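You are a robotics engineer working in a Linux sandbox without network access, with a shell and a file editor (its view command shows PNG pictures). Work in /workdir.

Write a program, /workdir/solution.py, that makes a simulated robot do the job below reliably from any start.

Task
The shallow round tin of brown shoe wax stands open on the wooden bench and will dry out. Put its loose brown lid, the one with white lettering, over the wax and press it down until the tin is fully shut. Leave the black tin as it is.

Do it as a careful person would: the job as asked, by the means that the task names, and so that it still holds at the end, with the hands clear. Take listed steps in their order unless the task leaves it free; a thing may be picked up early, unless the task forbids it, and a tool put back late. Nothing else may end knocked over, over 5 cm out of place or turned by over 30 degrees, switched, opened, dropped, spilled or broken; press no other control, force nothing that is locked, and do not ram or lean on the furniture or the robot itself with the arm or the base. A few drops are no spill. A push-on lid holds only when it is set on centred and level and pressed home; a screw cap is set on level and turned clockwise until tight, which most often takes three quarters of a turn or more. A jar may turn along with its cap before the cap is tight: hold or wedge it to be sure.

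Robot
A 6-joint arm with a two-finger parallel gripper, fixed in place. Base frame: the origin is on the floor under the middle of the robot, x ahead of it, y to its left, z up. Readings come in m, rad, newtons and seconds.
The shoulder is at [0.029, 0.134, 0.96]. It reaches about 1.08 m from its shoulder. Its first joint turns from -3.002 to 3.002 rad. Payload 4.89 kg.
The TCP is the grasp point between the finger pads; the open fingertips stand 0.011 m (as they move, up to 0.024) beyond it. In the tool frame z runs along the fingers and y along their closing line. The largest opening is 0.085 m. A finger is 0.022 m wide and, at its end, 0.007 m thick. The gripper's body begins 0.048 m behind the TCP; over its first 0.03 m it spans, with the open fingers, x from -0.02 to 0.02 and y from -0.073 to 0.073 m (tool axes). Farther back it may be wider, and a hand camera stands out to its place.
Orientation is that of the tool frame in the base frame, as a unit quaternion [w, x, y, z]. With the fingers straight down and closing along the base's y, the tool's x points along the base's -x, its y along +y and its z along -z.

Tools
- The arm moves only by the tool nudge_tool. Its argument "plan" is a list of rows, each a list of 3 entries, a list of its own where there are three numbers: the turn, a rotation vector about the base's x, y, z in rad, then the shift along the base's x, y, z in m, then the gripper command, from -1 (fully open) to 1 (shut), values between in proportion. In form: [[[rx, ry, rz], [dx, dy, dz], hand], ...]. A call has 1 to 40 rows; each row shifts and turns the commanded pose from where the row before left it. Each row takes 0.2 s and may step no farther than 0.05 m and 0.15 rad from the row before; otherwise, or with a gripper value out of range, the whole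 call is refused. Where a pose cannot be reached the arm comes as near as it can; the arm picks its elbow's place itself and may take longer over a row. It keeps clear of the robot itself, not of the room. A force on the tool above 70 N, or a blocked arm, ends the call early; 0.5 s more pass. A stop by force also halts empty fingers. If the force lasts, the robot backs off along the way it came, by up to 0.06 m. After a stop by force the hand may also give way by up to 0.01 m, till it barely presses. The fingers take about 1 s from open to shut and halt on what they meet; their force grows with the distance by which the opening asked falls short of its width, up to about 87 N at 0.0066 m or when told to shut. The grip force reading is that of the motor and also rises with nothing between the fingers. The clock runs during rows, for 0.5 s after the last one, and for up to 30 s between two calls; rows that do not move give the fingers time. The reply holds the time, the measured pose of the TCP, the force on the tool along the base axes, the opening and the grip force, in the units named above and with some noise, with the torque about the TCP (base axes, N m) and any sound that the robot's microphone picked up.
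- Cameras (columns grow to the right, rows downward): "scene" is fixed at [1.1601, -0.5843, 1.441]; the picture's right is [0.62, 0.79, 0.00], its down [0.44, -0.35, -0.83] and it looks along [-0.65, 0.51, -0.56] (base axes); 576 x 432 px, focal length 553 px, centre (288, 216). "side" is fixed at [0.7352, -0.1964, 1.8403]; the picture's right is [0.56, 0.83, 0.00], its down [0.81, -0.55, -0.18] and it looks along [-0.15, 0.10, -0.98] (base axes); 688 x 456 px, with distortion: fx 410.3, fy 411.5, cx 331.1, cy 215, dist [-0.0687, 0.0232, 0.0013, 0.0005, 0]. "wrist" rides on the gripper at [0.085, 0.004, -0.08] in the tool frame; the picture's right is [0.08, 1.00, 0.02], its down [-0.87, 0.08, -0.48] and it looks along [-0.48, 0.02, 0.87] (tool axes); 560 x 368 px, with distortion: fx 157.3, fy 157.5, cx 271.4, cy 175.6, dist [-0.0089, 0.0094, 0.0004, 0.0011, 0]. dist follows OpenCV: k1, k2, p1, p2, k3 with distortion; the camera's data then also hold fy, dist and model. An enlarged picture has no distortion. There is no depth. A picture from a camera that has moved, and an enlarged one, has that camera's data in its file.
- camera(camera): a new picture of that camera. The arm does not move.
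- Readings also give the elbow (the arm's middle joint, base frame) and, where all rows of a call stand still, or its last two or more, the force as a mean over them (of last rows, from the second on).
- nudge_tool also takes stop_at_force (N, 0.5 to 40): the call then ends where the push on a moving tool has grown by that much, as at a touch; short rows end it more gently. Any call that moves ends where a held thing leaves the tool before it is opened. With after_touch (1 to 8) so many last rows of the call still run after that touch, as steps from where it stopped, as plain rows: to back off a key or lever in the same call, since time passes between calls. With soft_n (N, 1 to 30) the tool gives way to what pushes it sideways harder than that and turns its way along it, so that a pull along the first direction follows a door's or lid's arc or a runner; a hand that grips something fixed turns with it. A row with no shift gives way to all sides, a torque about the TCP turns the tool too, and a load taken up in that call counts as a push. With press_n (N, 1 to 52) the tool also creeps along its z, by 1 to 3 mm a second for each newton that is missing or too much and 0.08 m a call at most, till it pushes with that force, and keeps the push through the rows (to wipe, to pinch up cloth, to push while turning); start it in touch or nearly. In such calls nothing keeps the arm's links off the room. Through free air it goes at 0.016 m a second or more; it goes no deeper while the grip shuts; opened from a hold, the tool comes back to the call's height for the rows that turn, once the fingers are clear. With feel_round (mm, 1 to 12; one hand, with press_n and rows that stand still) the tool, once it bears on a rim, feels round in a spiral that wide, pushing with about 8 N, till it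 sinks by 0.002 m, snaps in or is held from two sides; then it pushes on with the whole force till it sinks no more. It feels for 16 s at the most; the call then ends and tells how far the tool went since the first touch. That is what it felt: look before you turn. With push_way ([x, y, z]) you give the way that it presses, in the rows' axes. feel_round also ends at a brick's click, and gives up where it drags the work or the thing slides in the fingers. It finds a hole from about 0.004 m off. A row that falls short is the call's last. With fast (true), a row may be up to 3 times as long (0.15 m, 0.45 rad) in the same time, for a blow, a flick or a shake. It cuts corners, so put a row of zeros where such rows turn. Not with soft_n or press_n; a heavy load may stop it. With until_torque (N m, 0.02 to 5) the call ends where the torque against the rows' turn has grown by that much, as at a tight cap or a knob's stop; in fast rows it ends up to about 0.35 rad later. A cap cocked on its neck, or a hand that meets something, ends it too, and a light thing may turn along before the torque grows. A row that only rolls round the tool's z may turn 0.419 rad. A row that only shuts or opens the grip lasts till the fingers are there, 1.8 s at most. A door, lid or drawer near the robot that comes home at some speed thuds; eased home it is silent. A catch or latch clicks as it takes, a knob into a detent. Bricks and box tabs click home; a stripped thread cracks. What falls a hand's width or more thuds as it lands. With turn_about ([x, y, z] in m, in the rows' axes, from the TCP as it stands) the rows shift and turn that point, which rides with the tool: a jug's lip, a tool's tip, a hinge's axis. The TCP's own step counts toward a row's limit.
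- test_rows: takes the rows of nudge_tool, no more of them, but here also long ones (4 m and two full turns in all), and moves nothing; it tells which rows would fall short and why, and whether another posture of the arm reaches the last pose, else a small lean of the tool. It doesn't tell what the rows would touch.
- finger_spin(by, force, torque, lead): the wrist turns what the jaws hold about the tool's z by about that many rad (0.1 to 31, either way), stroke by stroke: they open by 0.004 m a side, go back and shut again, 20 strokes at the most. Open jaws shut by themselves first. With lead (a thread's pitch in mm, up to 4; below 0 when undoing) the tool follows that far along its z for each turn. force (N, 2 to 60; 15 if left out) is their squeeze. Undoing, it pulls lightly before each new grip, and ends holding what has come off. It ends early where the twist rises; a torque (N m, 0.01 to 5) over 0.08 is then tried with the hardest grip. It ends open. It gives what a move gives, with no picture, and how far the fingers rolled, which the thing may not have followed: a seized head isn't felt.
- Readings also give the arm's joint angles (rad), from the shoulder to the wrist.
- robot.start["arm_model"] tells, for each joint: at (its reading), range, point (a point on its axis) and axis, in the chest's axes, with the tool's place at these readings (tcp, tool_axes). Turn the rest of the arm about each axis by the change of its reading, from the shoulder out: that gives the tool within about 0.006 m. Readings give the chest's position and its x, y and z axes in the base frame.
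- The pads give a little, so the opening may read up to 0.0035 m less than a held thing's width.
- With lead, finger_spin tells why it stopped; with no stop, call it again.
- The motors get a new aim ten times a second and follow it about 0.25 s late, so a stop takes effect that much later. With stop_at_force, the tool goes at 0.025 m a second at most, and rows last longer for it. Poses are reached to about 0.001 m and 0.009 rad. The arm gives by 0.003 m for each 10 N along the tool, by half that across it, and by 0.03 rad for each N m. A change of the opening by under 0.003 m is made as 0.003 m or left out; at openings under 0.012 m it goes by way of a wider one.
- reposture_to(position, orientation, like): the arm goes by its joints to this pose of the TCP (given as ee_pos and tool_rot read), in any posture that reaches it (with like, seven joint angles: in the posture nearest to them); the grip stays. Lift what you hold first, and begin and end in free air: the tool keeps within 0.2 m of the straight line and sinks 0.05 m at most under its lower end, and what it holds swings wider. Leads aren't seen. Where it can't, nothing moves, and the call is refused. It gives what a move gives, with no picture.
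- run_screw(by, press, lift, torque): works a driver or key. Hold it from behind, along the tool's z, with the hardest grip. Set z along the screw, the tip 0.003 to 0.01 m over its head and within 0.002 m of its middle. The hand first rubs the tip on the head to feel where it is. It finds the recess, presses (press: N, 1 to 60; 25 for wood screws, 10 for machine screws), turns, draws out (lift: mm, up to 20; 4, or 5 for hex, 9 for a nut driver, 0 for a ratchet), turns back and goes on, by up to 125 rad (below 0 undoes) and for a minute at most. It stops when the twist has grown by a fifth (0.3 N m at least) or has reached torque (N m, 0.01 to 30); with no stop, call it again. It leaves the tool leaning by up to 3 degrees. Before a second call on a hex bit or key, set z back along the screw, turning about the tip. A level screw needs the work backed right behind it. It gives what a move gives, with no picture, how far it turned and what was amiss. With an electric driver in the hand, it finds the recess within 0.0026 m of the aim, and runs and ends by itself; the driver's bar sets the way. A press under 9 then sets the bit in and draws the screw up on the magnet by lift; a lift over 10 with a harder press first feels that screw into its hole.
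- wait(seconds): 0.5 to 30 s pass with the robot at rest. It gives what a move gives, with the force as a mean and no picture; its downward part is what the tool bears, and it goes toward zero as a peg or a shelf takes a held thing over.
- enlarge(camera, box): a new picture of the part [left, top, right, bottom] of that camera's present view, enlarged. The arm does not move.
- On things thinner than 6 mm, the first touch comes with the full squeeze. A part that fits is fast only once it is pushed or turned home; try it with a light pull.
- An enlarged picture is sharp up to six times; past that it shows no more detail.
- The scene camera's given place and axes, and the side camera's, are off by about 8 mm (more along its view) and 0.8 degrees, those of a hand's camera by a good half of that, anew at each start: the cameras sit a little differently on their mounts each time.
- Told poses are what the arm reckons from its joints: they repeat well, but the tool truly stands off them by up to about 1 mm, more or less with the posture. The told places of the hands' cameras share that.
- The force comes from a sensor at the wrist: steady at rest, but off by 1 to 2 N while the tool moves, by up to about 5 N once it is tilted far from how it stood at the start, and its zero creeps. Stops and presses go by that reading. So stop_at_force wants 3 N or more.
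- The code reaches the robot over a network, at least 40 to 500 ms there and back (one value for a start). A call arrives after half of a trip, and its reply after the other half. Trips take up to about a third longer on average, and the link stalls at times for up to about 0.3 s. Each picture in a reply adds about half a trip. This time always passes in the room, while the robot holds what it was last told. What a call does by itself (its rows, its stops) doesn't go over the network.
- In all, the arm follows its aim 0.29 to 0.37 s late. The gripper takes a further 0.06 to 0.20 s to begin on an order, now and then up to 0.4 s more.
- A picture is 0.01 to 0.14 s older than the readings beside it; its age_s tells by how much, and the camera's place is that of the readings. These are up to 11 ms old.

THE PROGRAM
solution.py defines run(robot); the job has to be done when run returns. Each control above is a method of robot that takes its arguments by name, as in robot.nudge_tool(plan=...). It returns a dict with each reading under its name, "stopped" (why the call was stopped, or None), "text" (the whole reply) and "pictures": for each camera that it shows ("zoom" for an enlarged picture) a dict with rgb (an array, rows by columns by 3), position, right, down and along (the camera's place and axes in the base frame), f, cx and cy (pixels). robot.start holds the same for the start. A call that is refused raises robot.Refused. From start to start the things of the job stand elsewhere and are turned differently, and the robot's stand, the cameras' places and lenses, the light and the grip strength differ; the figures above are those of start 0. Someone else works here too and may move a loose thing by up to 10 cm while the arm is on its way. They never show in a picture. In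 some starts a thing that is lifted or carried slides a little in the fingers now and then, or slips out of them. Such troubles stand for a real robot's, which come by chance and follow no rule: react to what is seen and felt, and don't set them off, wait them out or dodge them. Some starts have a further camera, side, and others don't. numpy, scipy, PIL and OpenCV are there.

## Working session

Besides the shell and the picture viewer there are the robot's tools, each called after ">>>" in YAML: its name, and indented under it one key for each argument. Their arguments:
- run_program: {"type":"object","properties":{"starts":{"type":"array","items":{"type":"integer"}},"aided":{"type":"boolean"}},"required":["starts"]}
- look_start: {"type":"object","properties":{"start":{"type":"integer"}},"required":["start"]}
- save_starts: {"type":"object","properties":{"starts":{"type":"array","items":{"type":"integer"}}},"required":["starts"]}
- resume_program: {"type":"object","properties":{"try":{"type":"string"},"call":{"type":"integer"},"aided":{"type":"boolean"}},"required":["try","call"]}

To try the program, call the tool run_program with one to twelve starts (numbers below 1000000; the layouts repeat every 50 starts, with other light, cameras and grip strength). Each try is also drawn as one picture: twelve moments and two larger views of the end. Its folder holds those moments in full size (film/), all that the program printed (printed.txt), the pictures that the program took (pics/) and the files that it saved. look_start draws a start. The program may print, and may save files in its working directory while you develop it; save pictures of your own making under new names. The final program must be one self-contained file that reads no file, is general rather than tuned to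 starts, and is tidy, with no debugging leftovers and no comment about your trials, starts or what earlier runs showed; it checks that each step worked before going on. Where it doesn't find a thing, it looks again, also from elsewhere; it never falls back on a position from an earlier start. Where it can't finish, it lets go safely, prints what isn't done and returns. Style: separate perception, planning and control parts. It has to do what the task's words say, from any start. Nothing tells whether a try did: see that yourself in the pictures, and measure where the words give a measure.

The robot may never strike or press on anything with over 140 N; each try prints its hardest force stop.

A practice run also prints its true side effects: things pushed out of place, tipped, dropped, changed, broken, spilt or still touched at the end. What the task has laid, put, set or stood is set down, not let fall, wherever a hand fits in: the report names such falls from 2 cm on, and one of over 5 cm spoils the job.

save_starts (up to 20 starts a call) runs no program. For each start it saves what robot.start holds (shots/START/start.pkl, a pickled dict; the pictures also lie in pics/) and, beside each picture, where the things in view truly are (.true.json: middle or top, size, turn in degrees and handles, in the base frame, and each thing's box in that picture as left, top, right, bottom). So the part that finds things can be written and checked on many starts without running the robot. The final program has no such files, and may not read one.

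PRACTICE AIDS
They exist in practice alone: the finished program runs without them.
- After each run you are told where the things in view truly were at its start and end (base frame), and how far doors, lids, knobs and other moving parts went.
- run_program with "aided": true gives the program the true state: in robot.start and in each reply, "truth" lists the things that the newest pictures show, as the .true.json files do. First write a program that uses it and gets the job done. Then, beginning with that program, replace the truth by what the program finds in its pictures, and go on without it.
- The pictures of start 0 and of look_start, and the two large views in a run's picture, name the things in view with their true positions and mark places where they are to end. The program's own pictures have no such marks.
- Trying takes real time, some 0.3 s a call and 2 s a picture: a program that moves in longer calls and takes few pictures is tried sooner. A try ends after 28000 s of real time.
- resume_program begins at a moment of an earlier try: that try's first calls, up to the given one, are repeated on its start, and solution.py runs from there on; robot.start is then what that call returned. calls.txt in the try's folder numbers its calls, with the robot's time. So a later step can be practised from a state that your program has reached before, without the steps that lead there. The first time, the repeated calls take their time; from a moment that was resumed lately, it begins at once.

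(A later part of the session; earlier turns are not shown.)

```bash
cd /workdir && cat dev/core.py
```

```text
"""Shut the open tin of brown shoe wax with its loose brown lid.

The wax and the lid's label are both brown discs within a ring of bare metal, and only the label has
lettering. The fixed cameras tell roughly where they are; the hand camera, calibrated on the lid,
measures them. The lid is taken by its rim, measured again in the hand, set on centred and level, and
pressed home with the shut fingers.
"""
from dataclasses import dataclass, replace

import cv2
import numpy as np
from scipy import ndimage
from scipy.optimize import least_squares
from scipy.spatial.transform import Rotation

UP = np.array([0.0, 0.0, 1.0])
LID, TIN = "lid", "tin"

# Nominal sizes of the things (m).
DISC_RADIUS = 0.035
LID_WIDTH = 0.077
LID_HEIGHT = 0.008
TIN_HEIGHT = 0.016
USUAL_BENCH_HEIGHT = 0.9  # only the plane in which the search begins

CENTRED = 0.002  # m between the middles of lid and tin
LEVEL = 0.09  # rad

# The gripper (m); the tips' lengths count from the TCP.
FULL_OPENING = 0.085
FINGER_HALF_WIDTH = 0.011
TIP_OPEN, TIP_ON_LID, TIP_SHUT = 0.011, 0.0142, 0.024


class Setback(Exception):
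    """A step did not work; the job goes on from a new look."""


def apart(a, b):
    """Horizontal distance between two points."""
    return float(np.hypot(a[0] - b[0], a[1] - b[1]))


def course(a, b):
    """The angle from the base's x of the horizontal way from a to b."""
    return float(np.arctan2(b[1] - a[1], b[0] - a[0]))


def rms(values):
    return float(np.sqrt(np.mean(np.square(values))))


def direction(angle):
    """Horizontal unit vector(s) at the given angle(s) from the base's x."""
    return np.stack([np.cos(angle), np.sin(angle), np.zeros_like(angle)], -1)


# ---------------------------------------------------------------------------------------------------
# Perception
# ---------------------------------------------------------------------------------------------------

BLACK_LEVEL = 15  # added to colours before their logarithm is taken, against grain in the dark
WHITE = np.log(255 + BLACK_LEVEL)


class View:
    """A picture with its camera. `error` corrects the told pose: a shift and a turn in camera axes."""

    def __init__(self, picture, error=(0.0,) * 6):
        told = Rotation.from_matrix(np.column_stack([picture[k] for k in ("right", "down", "along")]))
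        self.origin = np.asarray(picture["position"]) + told.apply(error[:3])
        self.axes = (told * Rotation.from_rotvec(error[3:])).as_matrix()
        self.focal = np.array([picture["f"], picture.get("fy", picture["f"])])
        self.middle = np.array([picture["cx"], picture["cy"]])
        self.dist = picture.get("dist", (0.0,) * 5)
        self.rgb = picture["rgb"]
        self.size = np.array(self.rgb.shape[1::-1])

    def project(self, points):
        """Pixels of base-frame points; those beyond the lens's field come out far off the picture."""
        local = (points - self.origin) @ self.axes
        depth = np.maximum(local[..., 2], 1e-3)
        x, y = local[..., 0] / depth, local[..., 1] / depth
        r2 = x * x + y * y
        k1, k2, p1, p2, k3 = self.dist
        gain = 1 + r2 * (k1 + r2 * (k2 + r2 * k3))
        bent = np.stack([x * gain + 2 * p1 * x * y + p2 * (r2 + 2 * x * x),
                         y * gain + 2 * p2 * x * y + p1 * (r2 + 2 * y * y)], -1)
        beyond = (r2 > 6) | (1 + r2 * (3 * k1 + 5 * k2 * r2) < 0.2)
        return np.where(beyond[..., None], -1e4, bent * self.focal + self.middle)

    def shows(self, pixels):
        return np.all((pixels >= 1) & (pixels <= self.size - 2), -1)

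    def sample(self, points):
        """Log colours at a 2-D array of points, and which of the points are in the picture."""
        pixels = self.project(points).astype(np.float32)
        colours = cv2.remap(self.rgb.astype(np.float32), pixels, None, cv2.INTER_LINEAR,
                            borderMode=cv2.BORDER_REPLICATE)
        return np.log(colours + BLACK_LEVEL), self.shows(pixels)

    def box_round(self, place, radius):
        """The box for enlarging a level circle, or None if too little of it is in view."""
        pixels = self.project(place + radius * direction(np.linspace(0, 2 * np.pi, 72)))
        shown = self.shows(pixels)
        if shown.mean() < 0.5:
            return None
        return [int(v) for v in (*pixels[shown].min(0), *np.ceil(pixels[shown].max(0)))]

    def circle_misfit(self, pixels, centre, radius, normal=UP):
        """How far the rays through undistorted pixels pass outside a circle, in mm at nominal size."""
        rays = np.column_stack([(pixels - self.middle) / self.focal, np.ones(len(pixels))]) @ self.axes.T
        hits = self.origin + rays * ((centre - self.origin) @ normal / (rays @ normal))[:, None]
        return (np.linalg.norm(hits - centre, axis=1) / radius - 1) * DISC_RADIUS * 1000


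@dataclass
class Outline:
    """The edge of a brown disc in an enlarged picture."""
    kind: str
    picture: dict
    pixels: np.ndarray
    near: np.ndarray


@dataclass
class Disc:
    """The top face of the lid or of the wax, in the base frame."""
    kind: str
    centre: np.ndarray
    normal: np.ndarray

    @property
    def tilt(self):
        return float(np.arccos(min(1.0, self.normal[2])))


def covers(lid, tin, within):
    """Whether the lid lies level on the tin, centred to within that distance."""
    gap = lid.centre[2] - LID_HEIGHT - tin.centre[2]
    return lid.tilt < LEVEL and -0.002 < gap < 0.004 and apart(lid.centre, tin.centre) < within


def level_grid(middle, half, step):
    ticks = np.arange(-half, half, step)
    return middle + np.stack(np.meshgrid(ticks, ticks, [0.0]), -1)[:, :, 0]


def slope(image):
    """The gradient per pixel, as complex numbers."""
    smooth = cv2.GaussianBlur(image, (0, 0), 0.8)
    return cv2.Scharr(smooth, -1, 1, 0, scale=1 / 32) + 1j * cv2.Scharr(smooth, -1, 0, 1, scale=1 / 32)


def ring_mean(field, radius, order):
    """Mean of a complex field on a ring round each pixel, turned back by `order` times the angle."""
    ticks = np.arange(-int(radius) - 4, int(radius) + 5)
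    offset = ticks[None] + 1j * ticks[:, None]
    ring = np.exp(-0.5 * ((abs(offset) - radius) / 0.85) ** 2)
    ring /= ring.sum()
    angle = order * np.angle(offset)
    return sum(cv2.filter2D(part.astype(np.float32), -1, ring * wave, borderType=cv2.BORDER_CONSTANT)
               for part, wave in ((field.real, np.cos(angle)), (field.imag, np.sin(angle))))


def redness(tone):
    return tone[..., 0] - (tone[..., 1] + tone[..., 2]) / 2


def find_rounds(view, middle, half):
    """Places of round things of a tin's size in the level plane through `middle`, clearest first."""
    step = 0.002
    grid = level_grid(middle, half, step)
    tone, seen = view.sample(grid)
    grey = tone.mean(-1, keepdims=True)
    edges = (slope(grey + 2.5 * (tone - grey)) ** 2).sum(-1)
    edges *= ndimage.binary_erosion(seen, iterations=2) / (abs(edges) + 0.06 ** 2)
    score = np.max([ring_mean(edges, radius / step, 2) for radius in np.arange(0.031, 0.044, step)], 0)
    score /= np.maximum(ring_mean(seen.astype(complex), DISC_RADIUS / step, 0), 0.6)
    peaks = (score == ndimage.maximum_filter(score, 31)) & (score > 0.66)
    return list(grid[peaks][np.argsort(-score[peaks])])


def follow_edge(view, centre, radius):
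    """Points where brown gives way to metal near a level circle, and their share of the full round."""
    angle = np.linspace(0, 2 * np.pi, 720, endpoint=False)
    spokes = direction(angle)
    shapes = np.column_stack([np.ones_like(angle), spokes[:, :2], direction(2 * angle)[:, :2]])
    damping = np.diag([0.1, 0.1, 0.1, 3.0, 3.0])
    oval = np.full(len(angle), radius)
    for band in (0.004, 0.003, 0.002, 0.0015):
        across = np.arange(-band - 0.001, band + 0.001, 0.00005)
        tone, seen = view.sample(centre + (oval[:, None] + across)[..., None] * spokes[:, None])
        red = ndimage.gaussian_filter1d(redness(tone), 3, axis=0, mode="wrap")
        fall = -ndimage.gaussian_filter1d(red, 5, axis=1, order=1) * (abs(across) <= band)
        found = oval + across[fall.argmax(1)]
        clear = seen.all(1) & (fall.max(1) > 0.003)
        for tolerance in (band, 0.001, 0.0006, 0.0004, 0.0003):
            weighted = shapes.T * (clear / (1 + ((found - oval) / tolerance) ** 4))
            oval = oval + shapes @ np.linalg.solve(weighted @ shapes + damping, weighted @ (found - oval))
    good = clear & (abs(found - oval) < 0.0004)
    return (centre + found[:, None] * spokes)[good][::3], good.mean()


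def is_lettered(tone, face):
    """Whether the face bears thin light strokes, measured by how far they rise from their ground to white."""
    light = cv2.GaussianBlur(tone[..., 1], (0, 0), 0.7)
    ground = cv2.morphologyEx(light, cv2.MORPH_OPEN, np.ones((9, 9)))
    strokes = (light - ground) / (WHITE + 0.15 - ground)
    return np.percentile(strokes[face], 95) > 0.13


def trace_disc(picture, guess):
    """The outline of the brown disc near `guess`, or None if there is none."""
    view = View(picture)
    step = 0.0006
    grid = level_grid(guess, 0.075, step)
    tone, seen = view.sample(grid)
    fall = -slope(redness(tone))
    fall *= seen / (abs(fall) + 0.02)
    radii = np.arange(0.028, 0.043, step)
    scores = np.array([ring_mean(fall, radius / step, 1) for radius in radii])
    size, row, column = np.unravel_index(scores.argmax(), scores.shape)
    centre, radius = grid[row, column], radii[size]
    edge, share = follow_edge(view, centre, radius)
    face = seen & (np.linalg.norm(grid - centre, axis=-1) < 0.75 * radius)
    if share < 0.5 or not face.any():
        return None
    sides, _ = view.sample(centre + (edge - centre) * np.array([0.965, 1.025])[:, None, None])
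    inside, outside = redness(sides)
    # Glare may pale the face; where the edge is plain all round, its inner side tells the colour.
    plain = scores.max() > 0.45 or share > 0.7
    colour = np.percentile(inside, 75) if plain else np.median(redness(tone)[face])
    if colour < 0.12 or np.median(inside - outside) < 0.1:
        return None
    return Outline(LID if is_lettered(tone, face) else TIN, picture, view.project(edge), centre)


def fit_disc(outline, error, radius):
    """The disc of known radius that gives this outline, or None. It counts as level if a level one fits."""
    view = View(outline.picture, error)

    def misfit(x):
        return np.r_[view.circle_misfit(outline.pixels, x[:3], radius, np.r_[x[3:], 1.0]), x[3:] / 0.3]

    level = least_squares(lambda x: view.circle_misfit(outline.pixels, x, radius), outline.near, x_scale=0.001)
    if rms(level.fun) < (0.2 if outline.kind == LID else 0.6):
        return Disc(outline.kind, level.x, UP)
    tilted = min((least_squares(misfit, np.r_[level.x, tilt], x_scale=[0.001] * 3 + [0.02] * 2)
                  for tilt in ((0, 0), (0.3, 0), (-0.3, 0), (0, 0.3), (0, -0.3))), key=lambda fit: fit.cost)
    if outline.kind == TIN or rms(tilted.fun[:-2]) > 0.35:
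        return None
    normal = np.r_[tilted.x[3:], 1.0]
    return Disc(LID, tilted.x[:3], normal / np.linalg.norm(normal))


def fit_camera_error(outlines):
    """The hand camera's pose error and the radius that best fit views of one level disc, and the misfit."""
    def misfits(x):
        return [View(o.picture, x[:6]).circle_misfit(o.pixels, x[7:], x[6]) for o in outlines]

    def with_priors(x):
        return np.r_[np.concatenate(misfits(x)) / 1.5, x[:3] / 0.004, x[3:6] / 0.007, (x[6] - DISC_RADIUS) / 0.0005]

    fit = least_squares(with_priors, np.r_[np.zeros(6), DISC_RADIUS, outlines[0].near], x_scale=0.001)
    return fit.x[:6], fit.x[6], max(rms(m) for m in misfits(fit.x))


class Eyes:
    """Takes pictures and remembers where the things were last seen in this run."""

    def __init__(self, robot, arm):
        self.robot, self.arm = robot, arm
        self.pictures = robot.start["pictures"]
        self.fixed = [name for name in ("scene", "side") if name in self.pictures]
        wrist, to_tool = self.pictures["wrist"], arm.rotation.inv()
        self.mount_axes = {k: to_tool.apply(wrist[k]) for k in ("right", "down", "along")}
        self.mount_place = to_tool.apply(wrist["position"] - arm.position)
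        self.error = np.zeros(6)
        self.radius = DISC_RADIUS
        self.calibrated = False
        self.level = USUAL_BENCH_HEIGHT
        self.seen = {}
        self.rounds = []

    @property
    def others(self):
        """Places of the round things nearby that are neither the lid nor the brown tin."""
        return [p for p in self.rounds if all(apart(p, disc.centre) > 0.025 for disc in self.seen.values())]

    def view(self, camera):
        """A camera's present geometry, without a new picture."""
        if camera != "wrist":
            return View(self.pictures[camera])
        pose = {k: self.arm.rotation.apply(axis) for k, axis in self.mount_axes.items()}
        pose["position"] = self.arm.position + self.arm.rotation.apply(self.mount_place)
        return View({**self.pictures["wrist"], **pose}, self.error)

    def outline(self, place, camera="wrist"):
        box = self.view(camera).box_round(place, 0.056)
        if box is None:
            return None
        return trace_disc(self.robot.enlarge(camera=camera, box=box)["pictures"]["zoom"], place)

    def examine(self, place, camera="wrist"):
        """The lid or the wax as it is now seen near `place`, or None."""
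        outline = self.outline(place, camera)
        if outline is None:
            return None
        disc = fit_disc(outline, self.error if camera == "wrist" else np.zeros(6), self.radius)
        if disc is None or abs(disc.centre[2] - self.level) > 0.07:
            return None
        self.seen[disc.kind] = disc
        return disc

    def measure(self, kind, place):
        disc = self.examine(place)
        return disc if disc and disc.kind == kind else None

    def measure_tin(self, place):
        """The wax from aside. A finger may hide part of it, so its distance is taken from its known height."""
        tin = self.measure(TIN, place)
        if tin and abs(tin.centre[2] - self.level) < 0.005:
            ray = tin.centre - self.view("wrist").origin
            tin.centre = tin.centre + ray * (self.level - tin.centre[2]) / ray[2]
        return tin

    def survey(self, camera):
        """Looks at the round things within reach: the discs by kind, and the places of the others."""
        picture = self.robot.camera(camera=camera)["pictures"][camera]
        if camera == "wrist":
            places = find_rounds(View(picture, self.error), np.r_[self.arm.position[:2], self.level], 0.4)
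        else:
            places = find_rounds(View(picture), np.array([0.35, 0.0, self.level]), 1.0)
        discs, others = {}, []
        for place in [p for p in places if 0.4 < np.hypot(*p[:2]) < 1.2][:5]:
            disc = self.examine(place, camera)
            if disc:
                discs[disc.kind] = disc
            else:
                others.append(place)
< truncated lines 342-593 >
...d = self.send(steps + [STILL], **options)
        self.aim = goal if self.turned_from(goal) < TURN_TOLERANCE else min(way, key=self.turned_from)
        return stopped

    def move(self, goal, step=0.04, within=0.003):
        """Goes to a pose through free air, and makes up for what it falls short."""
        for _ in range(3):
            stopped = self.travel(goal, step)
            if stopped:
                raise Setback(f"a move was cut short ({stopped})")
            miss = np.linalg.norm(goal.position - self.position)
            if miss < within:
                break
        if miss > 0.004 or self.turned_from(goal) > TURN_TOLERANCE:
            raise Setback("the arm does not get to its aim")

    def rise_to(self, height):
        if self.position[2] < height - 0.003:
            self.move(self.pose.raised_to(height))

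    def feel_down(self, goal):
        """Goes slowly down to a pose; tells whether it touched something on the way."""
        return self.travel(goal, 0.003, stop_at_force=TOUCH_FORCE) is not None

    def bear_down(self, lowest, force, rows):
        """Builds up a downward push, no more than firm after a snap; tells whether it met anything.

        The push never slackens on the way, since a lid that snaps under a fading push catches short of home.
        """
        unloaded = self.upward_force
        for _ in range(22):
            if self.step_vertically(-0.001, rows) or self.position[2] < lowest:
                break
            if self.upward_force - unloaded > (min(force, FIRM_PUSH) if self.snapped else force):
                break
        return self.position[2] >= lowest

    def ease_off(self):
        """Takes a push back, straight up, until the tool comes free."""
        height = self.position[2]
        for _ in range(6):
            self.step_vertically(0.008, rows=2)
            if self.position[2] > height + 0.003:
                return

    def set_opening(self, opening):
        self.hand = float(np.clip(1 - 2 * opening / FULL_OPENING, -1, 1))
        self.send([STILL] * 2)


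class Job:
    """Looks at how things stand, does the step that is due and checks it, until the tin is shut."""

    def __init__(self, robot):
        self.refused = robot.Refused
        self.arm = Arm(robot)
        self.eyes = Eyes(robot, self.arm)
        self.planner = Planner(robot.start)
        self.lay_at = None  # where the lid last lay on the bench
        self.taken_at = None  # the pose of the grasp while the fingers are closed on the lid
        self.in_hand = None  # the middle of the held lid's top, in the tool frame
        self.loose_top = np.inf  # the height of the lid's top as it lay loose on the tin

    def run(self):
        """Returns None once the tin is shut, or else what went wrong last."""
        problem = "the lid does not stay centred on the tin"
        for _ in range(ROUNDS):
            try:
                if self.advance():
                    return None
            except (Setback, ValueError, self.refused) as setback:
                if str(setback) == problem:
                    self.planner.change_side()
                problem = str(setback)
                self.let_go()
        return problem

    def advance(self):
        """Does the next part of the job; tells whether the tin is shut."""
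        if not self.eyes.calibrated:
            self.calibrate()
        lid, tin = self.look()
        if lid.tilt > LEVEL:
            self.push_flat(lid)
            return False
        if not (self.arm.snapped and self.in_place(lid, tin)):
            self.pick_up(lid, tin)
            tin = self.carry_to_tin()
            self.set_on(tin)
            lid = self.locate(LID)
            if not self.in_place(lid, tin):
                raise Setback("the lid does not lie centred and level on the tin")
            self.loose_top = np.inf if self.arm.snapped else lid.centre[2]
        self.press_home(lid, tin)
        return True

    def in_place(self, lid, tin):
        """Whether the lid lies level and centred on the tin. After the snap, the tin goes where the lid goes."""
        return covers(lid, tin, np.inf if self.arm.snapped else CENTRED)

    # Looking

    def go_over(self, pose):
        """Goes to a pose above the things without sweeping across the bench."""
        self.arm.rise_to(min(pose.position[2], self.eyes.level + 0.05))
        self.arm.move(pose)

    def vantages(self, kind, spin):
        """Poses from which the hand camera may find the thing, the likeliest first."""
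        def over(place, lean=0.0):
            place = np.r_[place[:2], self.eyes.level]
            try:
                yield self.planner.viewing(place, spin, lean, SEARCH_VIEW)
            except Setback:
                return

        if kind in self.eyes.seen:
            yield from over(self.eyes.seen[kind].centre)
        for lookout in self.planner.lookouts(self.eyes.level):
            unknown = []
            for camera in self.eyes.fixed:
                discs, others = self.eyes.survey(camera)
                unknown += [p for p in others[:2] if all(apart(p, q) > 0.06 for q in unknown)]
                if kind in discs:
                    yield from over(discs[kind].centre)
                    yield from over(discs[kind].centre, 0.5)
            for place in unknown:
                yield from over(place)
            yield lookout

    def search(self, kind, spin=0.0):
        for pose in self.vantages(kind, spin):
            self.go_over(pose)
            discs, _ = self.eyes.survey("wrist")
            if kind in discs:
                return discs[kind]
        raise Setback(f"the brown {kind} is not to be seen")

    def locate(self, kind, tool_point=CLOSE_VIEW):
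        """Measures a thing from close by, and searches for it if it is not where it was last seen."""
        disc = self.eyes.seen.get(kind)
        for least_lean in (0.0, 0.0, 0.5):
            place = (disc or self.search(kind)).centre
            self.go_over(self.planner.viewing(place, 0.0, least_lean, tool_point))
            disc = self.eyes.measure(kind, place)
            if disc:
                return disc
        raise Setback(f"the brown {kind} cannot be measured")

    def look(self):
        """The lid and the tin as they are now; a tin that is hidden under the lid is taken as last seen."""
        lid = self.locate(LID)
        raised = lid.centre[2] > self.eyes.level - 0.004
        if raised or lid.tilt > LEVEL:
            lid = self.locate(LID, SLANTING_VIEW)
        else:
            self.lay_at = lid.centre
        discs, _ = self.eyes.survey("wrist")
        if TIN in discs:
            return lid, discs[TIN]
        if raised:
            if TIN not in self.eyes.seen or apart(self.eyes.seen[TIN].centre, lid.centre) > LID_WIDTH:
                self.eyes.seen[TIN] = Disc(TIN, np.r_[lid.centre[:2], self.eyes.level], UP)
            return lid, self.eyes.seen[TIN]
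        tin = self.locate(TIN)
        return self.locate(LID), tin

    def calibrate(self):
        """Views the lid from several sides to learn how the hand camera truly sits."""
        place = self.search(LID, spin=CALIBRATION_VIEWS[0][0]).centre
        outlines = []
        for spin, lean, tool_point in CALIBRATION_VIEWS:
            for more in (0.0, 0.25):
                self.go_over(self.planner.viewing(place, spin + 2 * more, lean + more, tool_point))
                outline = self.eyes.outline(place)
                if outline and outline.kind == LID:
                    outlines.append(outline)
                    break
            else:
                raise Setback("the lid was lost from view")
        self.eyes.calibrate(outlines)
        self.lay_at = place

    # Handling the lid

    @property
    def lid_width(self):
        return LID_WIDTH * self.eyes.radius / DISC_RADIUS

    def grips_lid(self):
        reading = self.arm.reading
        return abs(reading["opening"] - self.lid_width) < 0.004 and reading["grip_force"] > 5

    def held_lid(self):
        """Measures the lid in the fingers."""
        place = self.arm.position + self.arm.rotation.apply(self.in_hand)
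        lid = self.eyes.measure(LID, place) if self.grips_lid() else None
        if lid is None or np.linalg.norm(lid.centre - place) > 0.02:
            raise Setback("the lid is not in the fingers")
        self.in_hand = self.arm.rotation.inv().apply(lid.centre - self.arm.position)
        return lid

    def push_flat(self, lid):
        """Pushes a lid that leans on a tin downhill by its raised edge, till it lies on the bench."""
        arm = self.arm
        middle = np.r_[lid.centre[:2], self.eyes.level + 0.003]
        downhill = direction(course(UP, lid.normal))
        begin, end = self.planner.fingertips(middle - (LID_WIDTH / 2 + 0.025) * downhill, middle)
        arm.set_opening(0.0)
        self.go_over(begin.shifted(0.04 * UP))
        if arm.feel_down(begin):
            higher = (arm.position[2] - begin.position[2] + 0.003) * UP
            arm.move(begin.shifted(higher))
            end = end.shifted(higher)
        if arm.travel(end, 0.004, stop_at_force=2 * TOUCH_FORCE):
            raise Setback("the leaning lid cannot be pushed flat")
        arm.move(end.shifted(0.025 * UP))
        arm.set_opening(FULL_OPENING)

    def pick_up(self, lid, tin):
        """Takes the lid by its rim and lifts it just clear of the tins."""
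        arm = self.arm
        grasp = self.planner.grasp(lid, tin, self.eyes.others)
        self.go_over(grasp.shifted(CARRY_HEIGHT * UP))
        again = self.eyes.measure(LID, lid.centre)
        if again is None or np.linalg.norm(again.centre - lid.centre) > 0.004:
            raise Setback("the lid is not seen where it lay")
        grasp, lid = grasp.shifted(again.centre - lid.centre), again
        arm.move(grasp.shifted((LID_HEIGHT + 0.002) * UP), 0.02, within=0.0015)
        if lid.centre[2] < tin.centre[2]:
            grasp = self.grasp_by_touch(grasp)
        elif arm.feel_down(grasp):
            raise Setback("the fingers met something beside the lid")
        self.taken_at = grasp
        arm.set_opening(self.lid_width - SQUEEZE)
        if not self.grips_lid():
            raise Setback("the fingers missed the lid")
        self.in_hand = arm.rotation.inv().apply(lid.centre - arm.position)
        arm.snapped = False
        underside = lid.centre[2] - LID_HEIGHT - (tin.centre[2] - TIN_HEIGHT)
        arm.move(grasp.shifted(max(CARRY_HEIGHT - underside, 0.008) * UP), 0.012)
        self.held_lid()

    def grasp_by_touch(self, grasp):
        """Touches the bench round the lid, and backs off by what the fingertips advance in closing."""
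        gap = (TIP_ON_LID - TIP_OPEN) * np.cos(np.linalg.norm(grasp.lean)) + 0.001
        touched = self.arm.feel_down(grasp.shifted(-(gap + 0.006) * UP))
        miss = self.arm.position[2] + gap - grasp.position[2]
        if not touched or abs(miss) > 0.0045:
            raise Setback("the fingers did not come down on the bench round the lid")
        grasp = grasp.shifted(miss * UP)
        self.arm.move(grasp, within=0.0015)
        return grasp

    def carry_to_tin(self):
        """Brings the lid next to the tin and measures the tin from there."""
        lean = np.linalg.norm(self.taken_at.lean)
        for least_angle in (1.4, 1.4, 1.7, 2.0):
            height, place = self.eyes.seen[LID].centre[2], self.eyes.seen[TIN].centre
            place = np.r_[place[:2], self.eyes.level]
            pose = self.planner.holding(place, lean, self.eyes.others, self.arm.pose.heading)
            if pose is None:
                raise Setback("the tin is out of reach with this grasp")
            over = pose.placing(self.in_hand, np.r_[place[:2], height])
            self.arm.move(self.planner.beside(over, self.lay_at, least_angle), 0.03)
            tin = self.eyes.measure_tin(place)
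            if tin is None:
                self.eyes.look_round_for(TIN)
            self.held_lid()
            if tin and apart(tin.centre, place) < 0.01:
                return tin
        raise Setback("the tin is not where it was")

    def over_tin(self, lid, tin, gap):
        """The pose that holds the lid level and centred, `gap` above the wax."""
        if lid.tilt > 0.3:
            raise Setback("the lid has swung in the fingers")
        pose = replace(self.arm.pose, lean=self.arm.pose.lean + lid.normal * [1, 1, 0])
        return self.planner.first_reachable([pose.placing(self.in_hand, tin.centre + (LID_HEIGHT + gap) * UP)])

    def set_on(self, tin):
        """Lowers the lid till it rests on the tin, and lets go of it there."""
        arm = self.arm
        arm.move(self.over_tin(self.eyes.seen[LID], tin, CARRY_HEIGHT - TIN_HEIGHT), 0.03)
        lid = self.held_lid()
        for allowed in (0.001, 0.0012, 0.0015):
            pose = self.over_tin(lid, tin, 0.004)
            arm.move(pose, 0.01, within=0.0015)
            touched = arm.bear_down(pose.position[2] - 0.009, LIGHT_PUSH, rows=1)
            arm.step_vertically(0.001, rows=2)  # till it barely presses
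            lid = self.held_lid()
            if not touched or abs(lid.centre[2] - LID_HEIGHT - tin.centre[2]) > 0.004:
                raise Setback("the lid did not come to rest on the tin")
            if arm.snapped or apart(lid.centre, tin.centre) < allowed:
                self.release()
                return
        raise Setback("the lid cannot be centred on the tin")

    def release(self):
        self.arm.set_opening(FULL_OPENING)
        self.taken_at = None

    def press_home(self, lid, tin):
        """Presses on the lid's middle until it snaps, and checks that it has gone down."""
        arm = self.arm
        above, = self.planner.fingertips(lid.centre + 0.008 * UP)
        arm.set_opening(0.0)
        arm.move(above, 0.02, within=0.0015)
        met = arm.bear_down(above.position[2] - 0.014, HARDEST_PUSH, rows=3)
        arm.ease_off()
        if not met:
            raise Setback("the fingers did not meet the lid")
        arm.move(above.shifted(0.01 * UP))
        arm.set_opening(FULL_OPENING)
        shut = self.locate(LID)
        if not self.in_place(shut, tin) or shut.centre[2] > self.loose_top - LEAST_SINKING:
            raise Setback("the lid did not go fully home")

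    def let_go(self):
        """Sets the lid back down if it is held, opens the fingers and lifts them clear."""
        arm = self.arm
        if self.taken_at and self.grips_lid():
            arm.travel(arm.pose.raised_to(self.eyes.level + CARRY_HEIGHT), 0.012)
            arm.travel(self.taken_at.raised_to(arm.position[2]), 0.03)
            if self.grips_lid():
                arm.feel_down(self.taken_at.shifted(-0.02 * UP))
        self.release()
        arm.travel(arm.pose.raised_to(self.eyes.level + 0.05))


def run(robot):
    problem = Job(robot).run()
    print(f"Not done: the brown tin is not shut, as {problem}." if problem else "The brown tin is shut.")
```

```bash
cd /workdir && sed -n 338,600p dev/core.py
```

```text
            if disc:
                discs[disc.kind] = disc
            else:
                others.append(place)
            if len(discs) == 2 and others:
                break
        if camera == "wrist":
            self.rounds = others
        return discs, others

    def look_round_for(self, kind):
        """Tries one camera after another until the thing is seen, without moving the arm."""
        for camera in ("wrist", *self.fixed):
            if kind in self.survey(camera)[0]:
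                return

    def calibrate(self, outlines):
        """Corrects the hand camera from views of the lid lying on the bench."""
        error, radius, misfit = fit_camera_error(outlines)
        if misfit > 0.6 or np.linalg.norm(error[:3]) > 0.02:
            raise Setback("the views of the lid do not agree")
        self.error, self.radius, self.calibrated = error, radius, True
        lid = fit_disc(outlines[-1], error, radius)
        if lid:
            self.seen[LID] = lid
            self.level = lid.centre[2] - LID_HEIGHT + TIN_HEIGHT


# ---------------------------------------------------------------------------------------------------
# Planning
# ---------------------------------------------------------------------------------------------------

LEANS = np.radians(np.arange(0, 51, 2.5))
SPINS = np.arange(0.0, 5.65, 0.14)  # turns of the hand that the wrist allows
FINGER_ROOM = 0.052  # wanted from a finger's outer corners to the middle of a neighbouring tin

# Places in the tool frame at which things are viewed. Only a slanting view tells which way a disc tilts.
CLOSE_VIEW = (0.015, 0.0, 0.08)
SLANTING_VIEW = (0.015, 0.095, 0.08)
SEARCH_VIEW = (0.01, 0.0, 0.13)

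# Calibration views: the hand's spin, its least lean, and the lid's place in the tool frame.
CALIBRATION_VIEWS = (
    (2.9, 0.0, (0.01, 0.0, 0.11)),
    (1.45, 0.0, (0.02, 0.04, 0.10)),
    (0.0, 0.0, (0.02, -0.07, 0.13)),
    (0.0, 0.0, (0.035, 0.06, 0.07)),
    (0.0, 0.6, (0.015, 0.0, 0.07)),
)


@dataclass(frozen=True)
class Pose:
    """A pose of the tool with its fingers downward.

    `heading` is the direction of the camera's side of the hand, not wrapped, so that moves stay within
    the wrist's range. `lean` is a horizontal vector: where the fingers lean, and by how many rad.
    """
    position: np.ndarray
    heading: float
    lean: np.ndarray

    @property
    def rotation(self):
        upright = Rotation.from_euler("xz", [np.pi, self.heading])
        return Rotation.from_rotvec(np.cross(self.lean, UP)) * upright

    def shifted(self, shift):
        return replace(self, position=self.position + shift)

    def raised_to(self, height):
        """This pose, lifted if it is lower than `height`."""
        return self.shifted(max(0.0, height - self.position[2]) * UP)

    def placing(self, tool_point, target):
        """This orientation, with a point of the tool frame at `target`."""
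        return replace(self, position=target - self.rotation.apply(tool_point))


def rim_point(lean):
    """The tool point that belongs at the middle of the lid's underside when the lid is taken.

    A leaning hand reaches lowest with the near corners of its pads, so the grip moves toward them.
    """
    from_corner = min(FINGER_HALF_WIDTH, 0.0015 / max(np.sin(lean), 1e-6))
    down = np.array([-np.sin(lean), 0.0, np.cos(lean)])
    return [from_corner - FINGER_HALF_WIDTH, 0.0, TIP_ON_LID] + down * (from_corner * np.sin(lean) + 0.001)


class Planner:
    """Chooses reachable poses. The camera is kept on the far side, clear of the bench when the hand leans."""

    def __init__(self, start):
        model = start["arm_model"]
        base, shoulder, _, elbow, wrist, swivel, flange = np.array(model["point"])
        axes = np.array(model["axis"])
        self.base = base + start["chest position"]
        self.span = sum(np.linalg.norm(np.cross(link, axes[1])) for link in (elbow - shoulder, wrist - elbow))
        self.side_offset = (swivel - base) @ axes[1]
        self.wrist_length = abs((flange - swivel) @ axes[5])
        self.hand_length = abs((model["tcp"] - swivel) @ axes[6])
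        self.spin = 0.0

    def change_side(self):
        """Makes later views and grasps come from another side."""
        self.spin = (self.spin + 0.8) % 2.0

    def reaches(self, pose, margin=0.012):
        """Whether the elbow is still bent at this pose."""
        along = pose.rotation.apply(UP)
        wrist = pose.position - self.hand_length * along - self.base
        swing = np.arctan2(wrist[1], wrist[0]) - np.arcsin(min(1.0, self.side_offset / np.hypot(*wrist[:2])))
        sideways = direction(swing + np.pi / 2)
        outward = np.cross(along, sideways)
        wrist = wrist - self.wrist_length * outward / np.linalg.norm(outward) - self.side_offset * sideways
        return np.linalg.norm(wrist) < self.span - margin

    def first_reachable(self, poses):
        for margin in (0.012, 0.003):
            for pose in poses:
                if self.reaches(pose, margin):
                    return pose
        raise Setback("the place is out of the arm's reach")

    def hand_at(self, place, lean, spin=0.0):
        """The hand at `place`, leaning about its closing line, which so stays level."""
        heading = course(self.base, place) + 0.2 + spin
        return Pose(place, heading, lean * direction(heading))

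    def viewing(self, place, spin=0.0, least_lean=0.0, tool_point=CLOSE_VIEW):
        """A pose from which the hand camera sees `place` past the fingers."""
        poses = []
        for lean in LEANS[LEANS >= least_lean]:
            outward = self.hand_at(place, lean)
            pose = replace(outward, heading=outward.heading + spin + self.spin).placing(tool_point, place)
            poses.append(pose.raised_to(place[2] + 0.055))
        return self.first_reachable(poses)

    def lookouts(self, level):
        """Poses drawn back from the bench, from which the hand camera looks out over it."""
        places = [np.r_[self.base[:2], level + 0.25] + 0.52 * direction(b) for b in (-0.7, -0.1, 0.5)]
        return [self.hand_at(place, 0.75) for place in places]

    @staticmethod
    def room(pose, neighbours):
        """How much of the wanted room the open fingers have."""
        corners = pose.position + pose.rotation.apply(
            [[x, y, 0.0] for x in (-FINGER_HALF_WIDTH, FINGER_HALF_WIDTH) for y in (-0.051, 0.051)])
        return min([FINGER_ROOM] + [apart(c, n) for c in corners for n in neighbours])

    def holding(self, place, lean, neighbours, heading, margin=0.003):
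        """A pose round a lid standing at `place`, with room for the fingers and near `heading`, or None."""
        poses = [self.hand_at(place, lean, spin).placing(rim_point(lean), place) for spin in SPINS]
        return max((pose for pose in poses if self.reaches(pose.shifted(0.03 * UP), margin)), default=None,
                   key=lambda pose: self.room(pose, neighbours) - 0.0005 * abs(pose.heading - heading))

    def grasp(self, lid, tin, others):
        """The most upright grasp of the lid with which it can also be set level on the tin."""
        underside = lid.centre - LID_HEIGHT * UP
        neighbours = others if lid.centre[2] > tin.centre[2] else [tin.centre, *others]
        heading = course(self.base, underside) + self.spin
        for margin, room in ((0.012, 0.049), (0.004, 0.041)):
            for lean in LEANS:
                take = self.holding(underside, lean, neighbours, heading, margin)
                put = take and self.holding(tin.centre, lean, others, take.heading, margin)
                if put and min(self.room(take, neighbours), self.room(put, others)) >= room:
                    return take
        raise Setback("no grasp of the lid is within reach and leaves the fingers room")

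    def beside(self, pose, toward, least_angle):
        """A pose over the tin, shifted aside so that the held lid does not hide the wax from the camera."""
        ways = direction(pose.heading + np.linspace(least_angle, 2 * np.pi - least_angle, 36))
        poses = [pose.shifted(0.105 * way) for way in ways]
        return self.first_reachable(sorted(poses, key=lambda aside: apart(aside.position, toward)))

    def fingertips(self, *places):
        """Poses of one orientation with the lowest part of the shut fingertips at each of the places."""
        farthest = max(places, key=lambda p: apart(p, self.base))
        pose = self.first_reachable(
            [self.hand_at(farthest, lean).placing([-0.01 if lean else 0.0, 0.0, TIP_SHUT], farthest + 0.02 * UP)
             for lean in LEANS if lean == 0 or lean > 0.15])
        return [pose.shifted(place - farthest - 0.02 * UP) for place in places]


# ---------------------------------------------------------------------------------------------------
# Control
# ---------------------------------------------------------------------------------------------------

ROUNDS = 15
MOST_ROWS = 40
TURN_TOLERANCE = 0.05  # rad
CARRY_HEIGHT = 0.03  # of the lid's underside over the bench: just above a shut tin
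SQUEEZE = 0.01  # by which the opening asked falls short of the lid's width
TOUCH_FORCE = 4.5
LIGHT_PUSH, FIRM_PUSH, HARDEST_PUSH = 3.0, 20.0, 54.0  # N
LEAST_SINKING = 0.0006  # m by which a loose lid goes down when it snaps home
STILL = (np.zeros(3), np.zeros(3))


class Arm:
    """Moves the tool and keeps its latest readings."""

    def __init__(self, robot):
        self.robot = robot
        self.reading = robot.start
        self.hand = -1.0
        self.snapped = False
        camera_side = self.rotation.apply([1.0, 0.0, 0.0])
        self.aim = Pose(self.position, np.arctan2(camera_side[1], camera_side[0]) % (2 * np.pi), np.zeros(3))

    @property
    def position(self):
        return np.array(self.reading["ee_pos"])

    @property
    def rotation(self):
        w, x, y, z = self.reading["tool_rot"]
        return Rotation.from_quat([x, y, z, w])

    @property
    def pose(self):
        return replace(self.aim, position=self.position)

    @property
    def upward_force(self):
        return self.reading["ft_force"][2]

    def turned_from(self, pose):
        return (pose.rotation.inv() * self.rotation).magnitude()

    def send(self, steps, **options):
        """Runs (turn, shift) steps; tells why they were stopped, or None."""
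        plan = [[[float(v) for v in turn], [float(v) for v in shift], self.hand] for turn, shift in steps]
        for first in range(0, len(plan), MOST_ROWS):
            self.reading = self.robot.nudge_tool(plan=plan[first:first + MOST_ROWS], **options)
            self.snapped |= "snap" in str(self.reading.get("heard", ""))
            if self.reading["stopped"]:
                break
        return self.reading["stopped"]

    def step_vertically(self, step, rows):
        """Shifts the commanded pose up or down, which against a thing changes the push on it."""
        return self.send([(np.zeros(3), step * UP)] * rows)

    def travel(self, goal, step=0.04, **options):
        """Goes straight toward a pose; tells why it was stopped, or None. It may also fall short."""
        start = self.pose
        shift, spin, lean = goal.position - start.position, goal.heading - start.heading, goal.lean - start.lean
        lag = (start.rotation.inv() * self.rotation).as_rotvec()
        angle = abs(spin) + np.linalg.norm(lean) + np.linalg.norm(lag)
        count = 1 + int(max(np.linalg.norm(shift) / step, angle / 0.11))
        way = [Pose(start.position + shift * t, start.heading + spin * t, start.lean + lean * t)
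               for t in np.linspace(0, 1, count + 1)]
        turns = [pose.rotation * Rotation.from_rotvec(lag * (1 - i / count)) for i, pose in enumerate(way)]
        steps = [((b * a.inv()).as_rotvec(), shift / count) for a, b in zip(turns, turns[1:])]
        stopped = self.send(steps + [STILL], **options)
        self.aim = goal if self.turned_from(goal) < TURN_TOLERANCE else min(way, key=self.turned_from)
        return stopped

    def move(self, goal, step=0.04, within=0.003):
        """Goes to a pose through free air, and makes up for what it falls short."""
        for _ in range(3):
            stopped = self.travel(goal, step)
```

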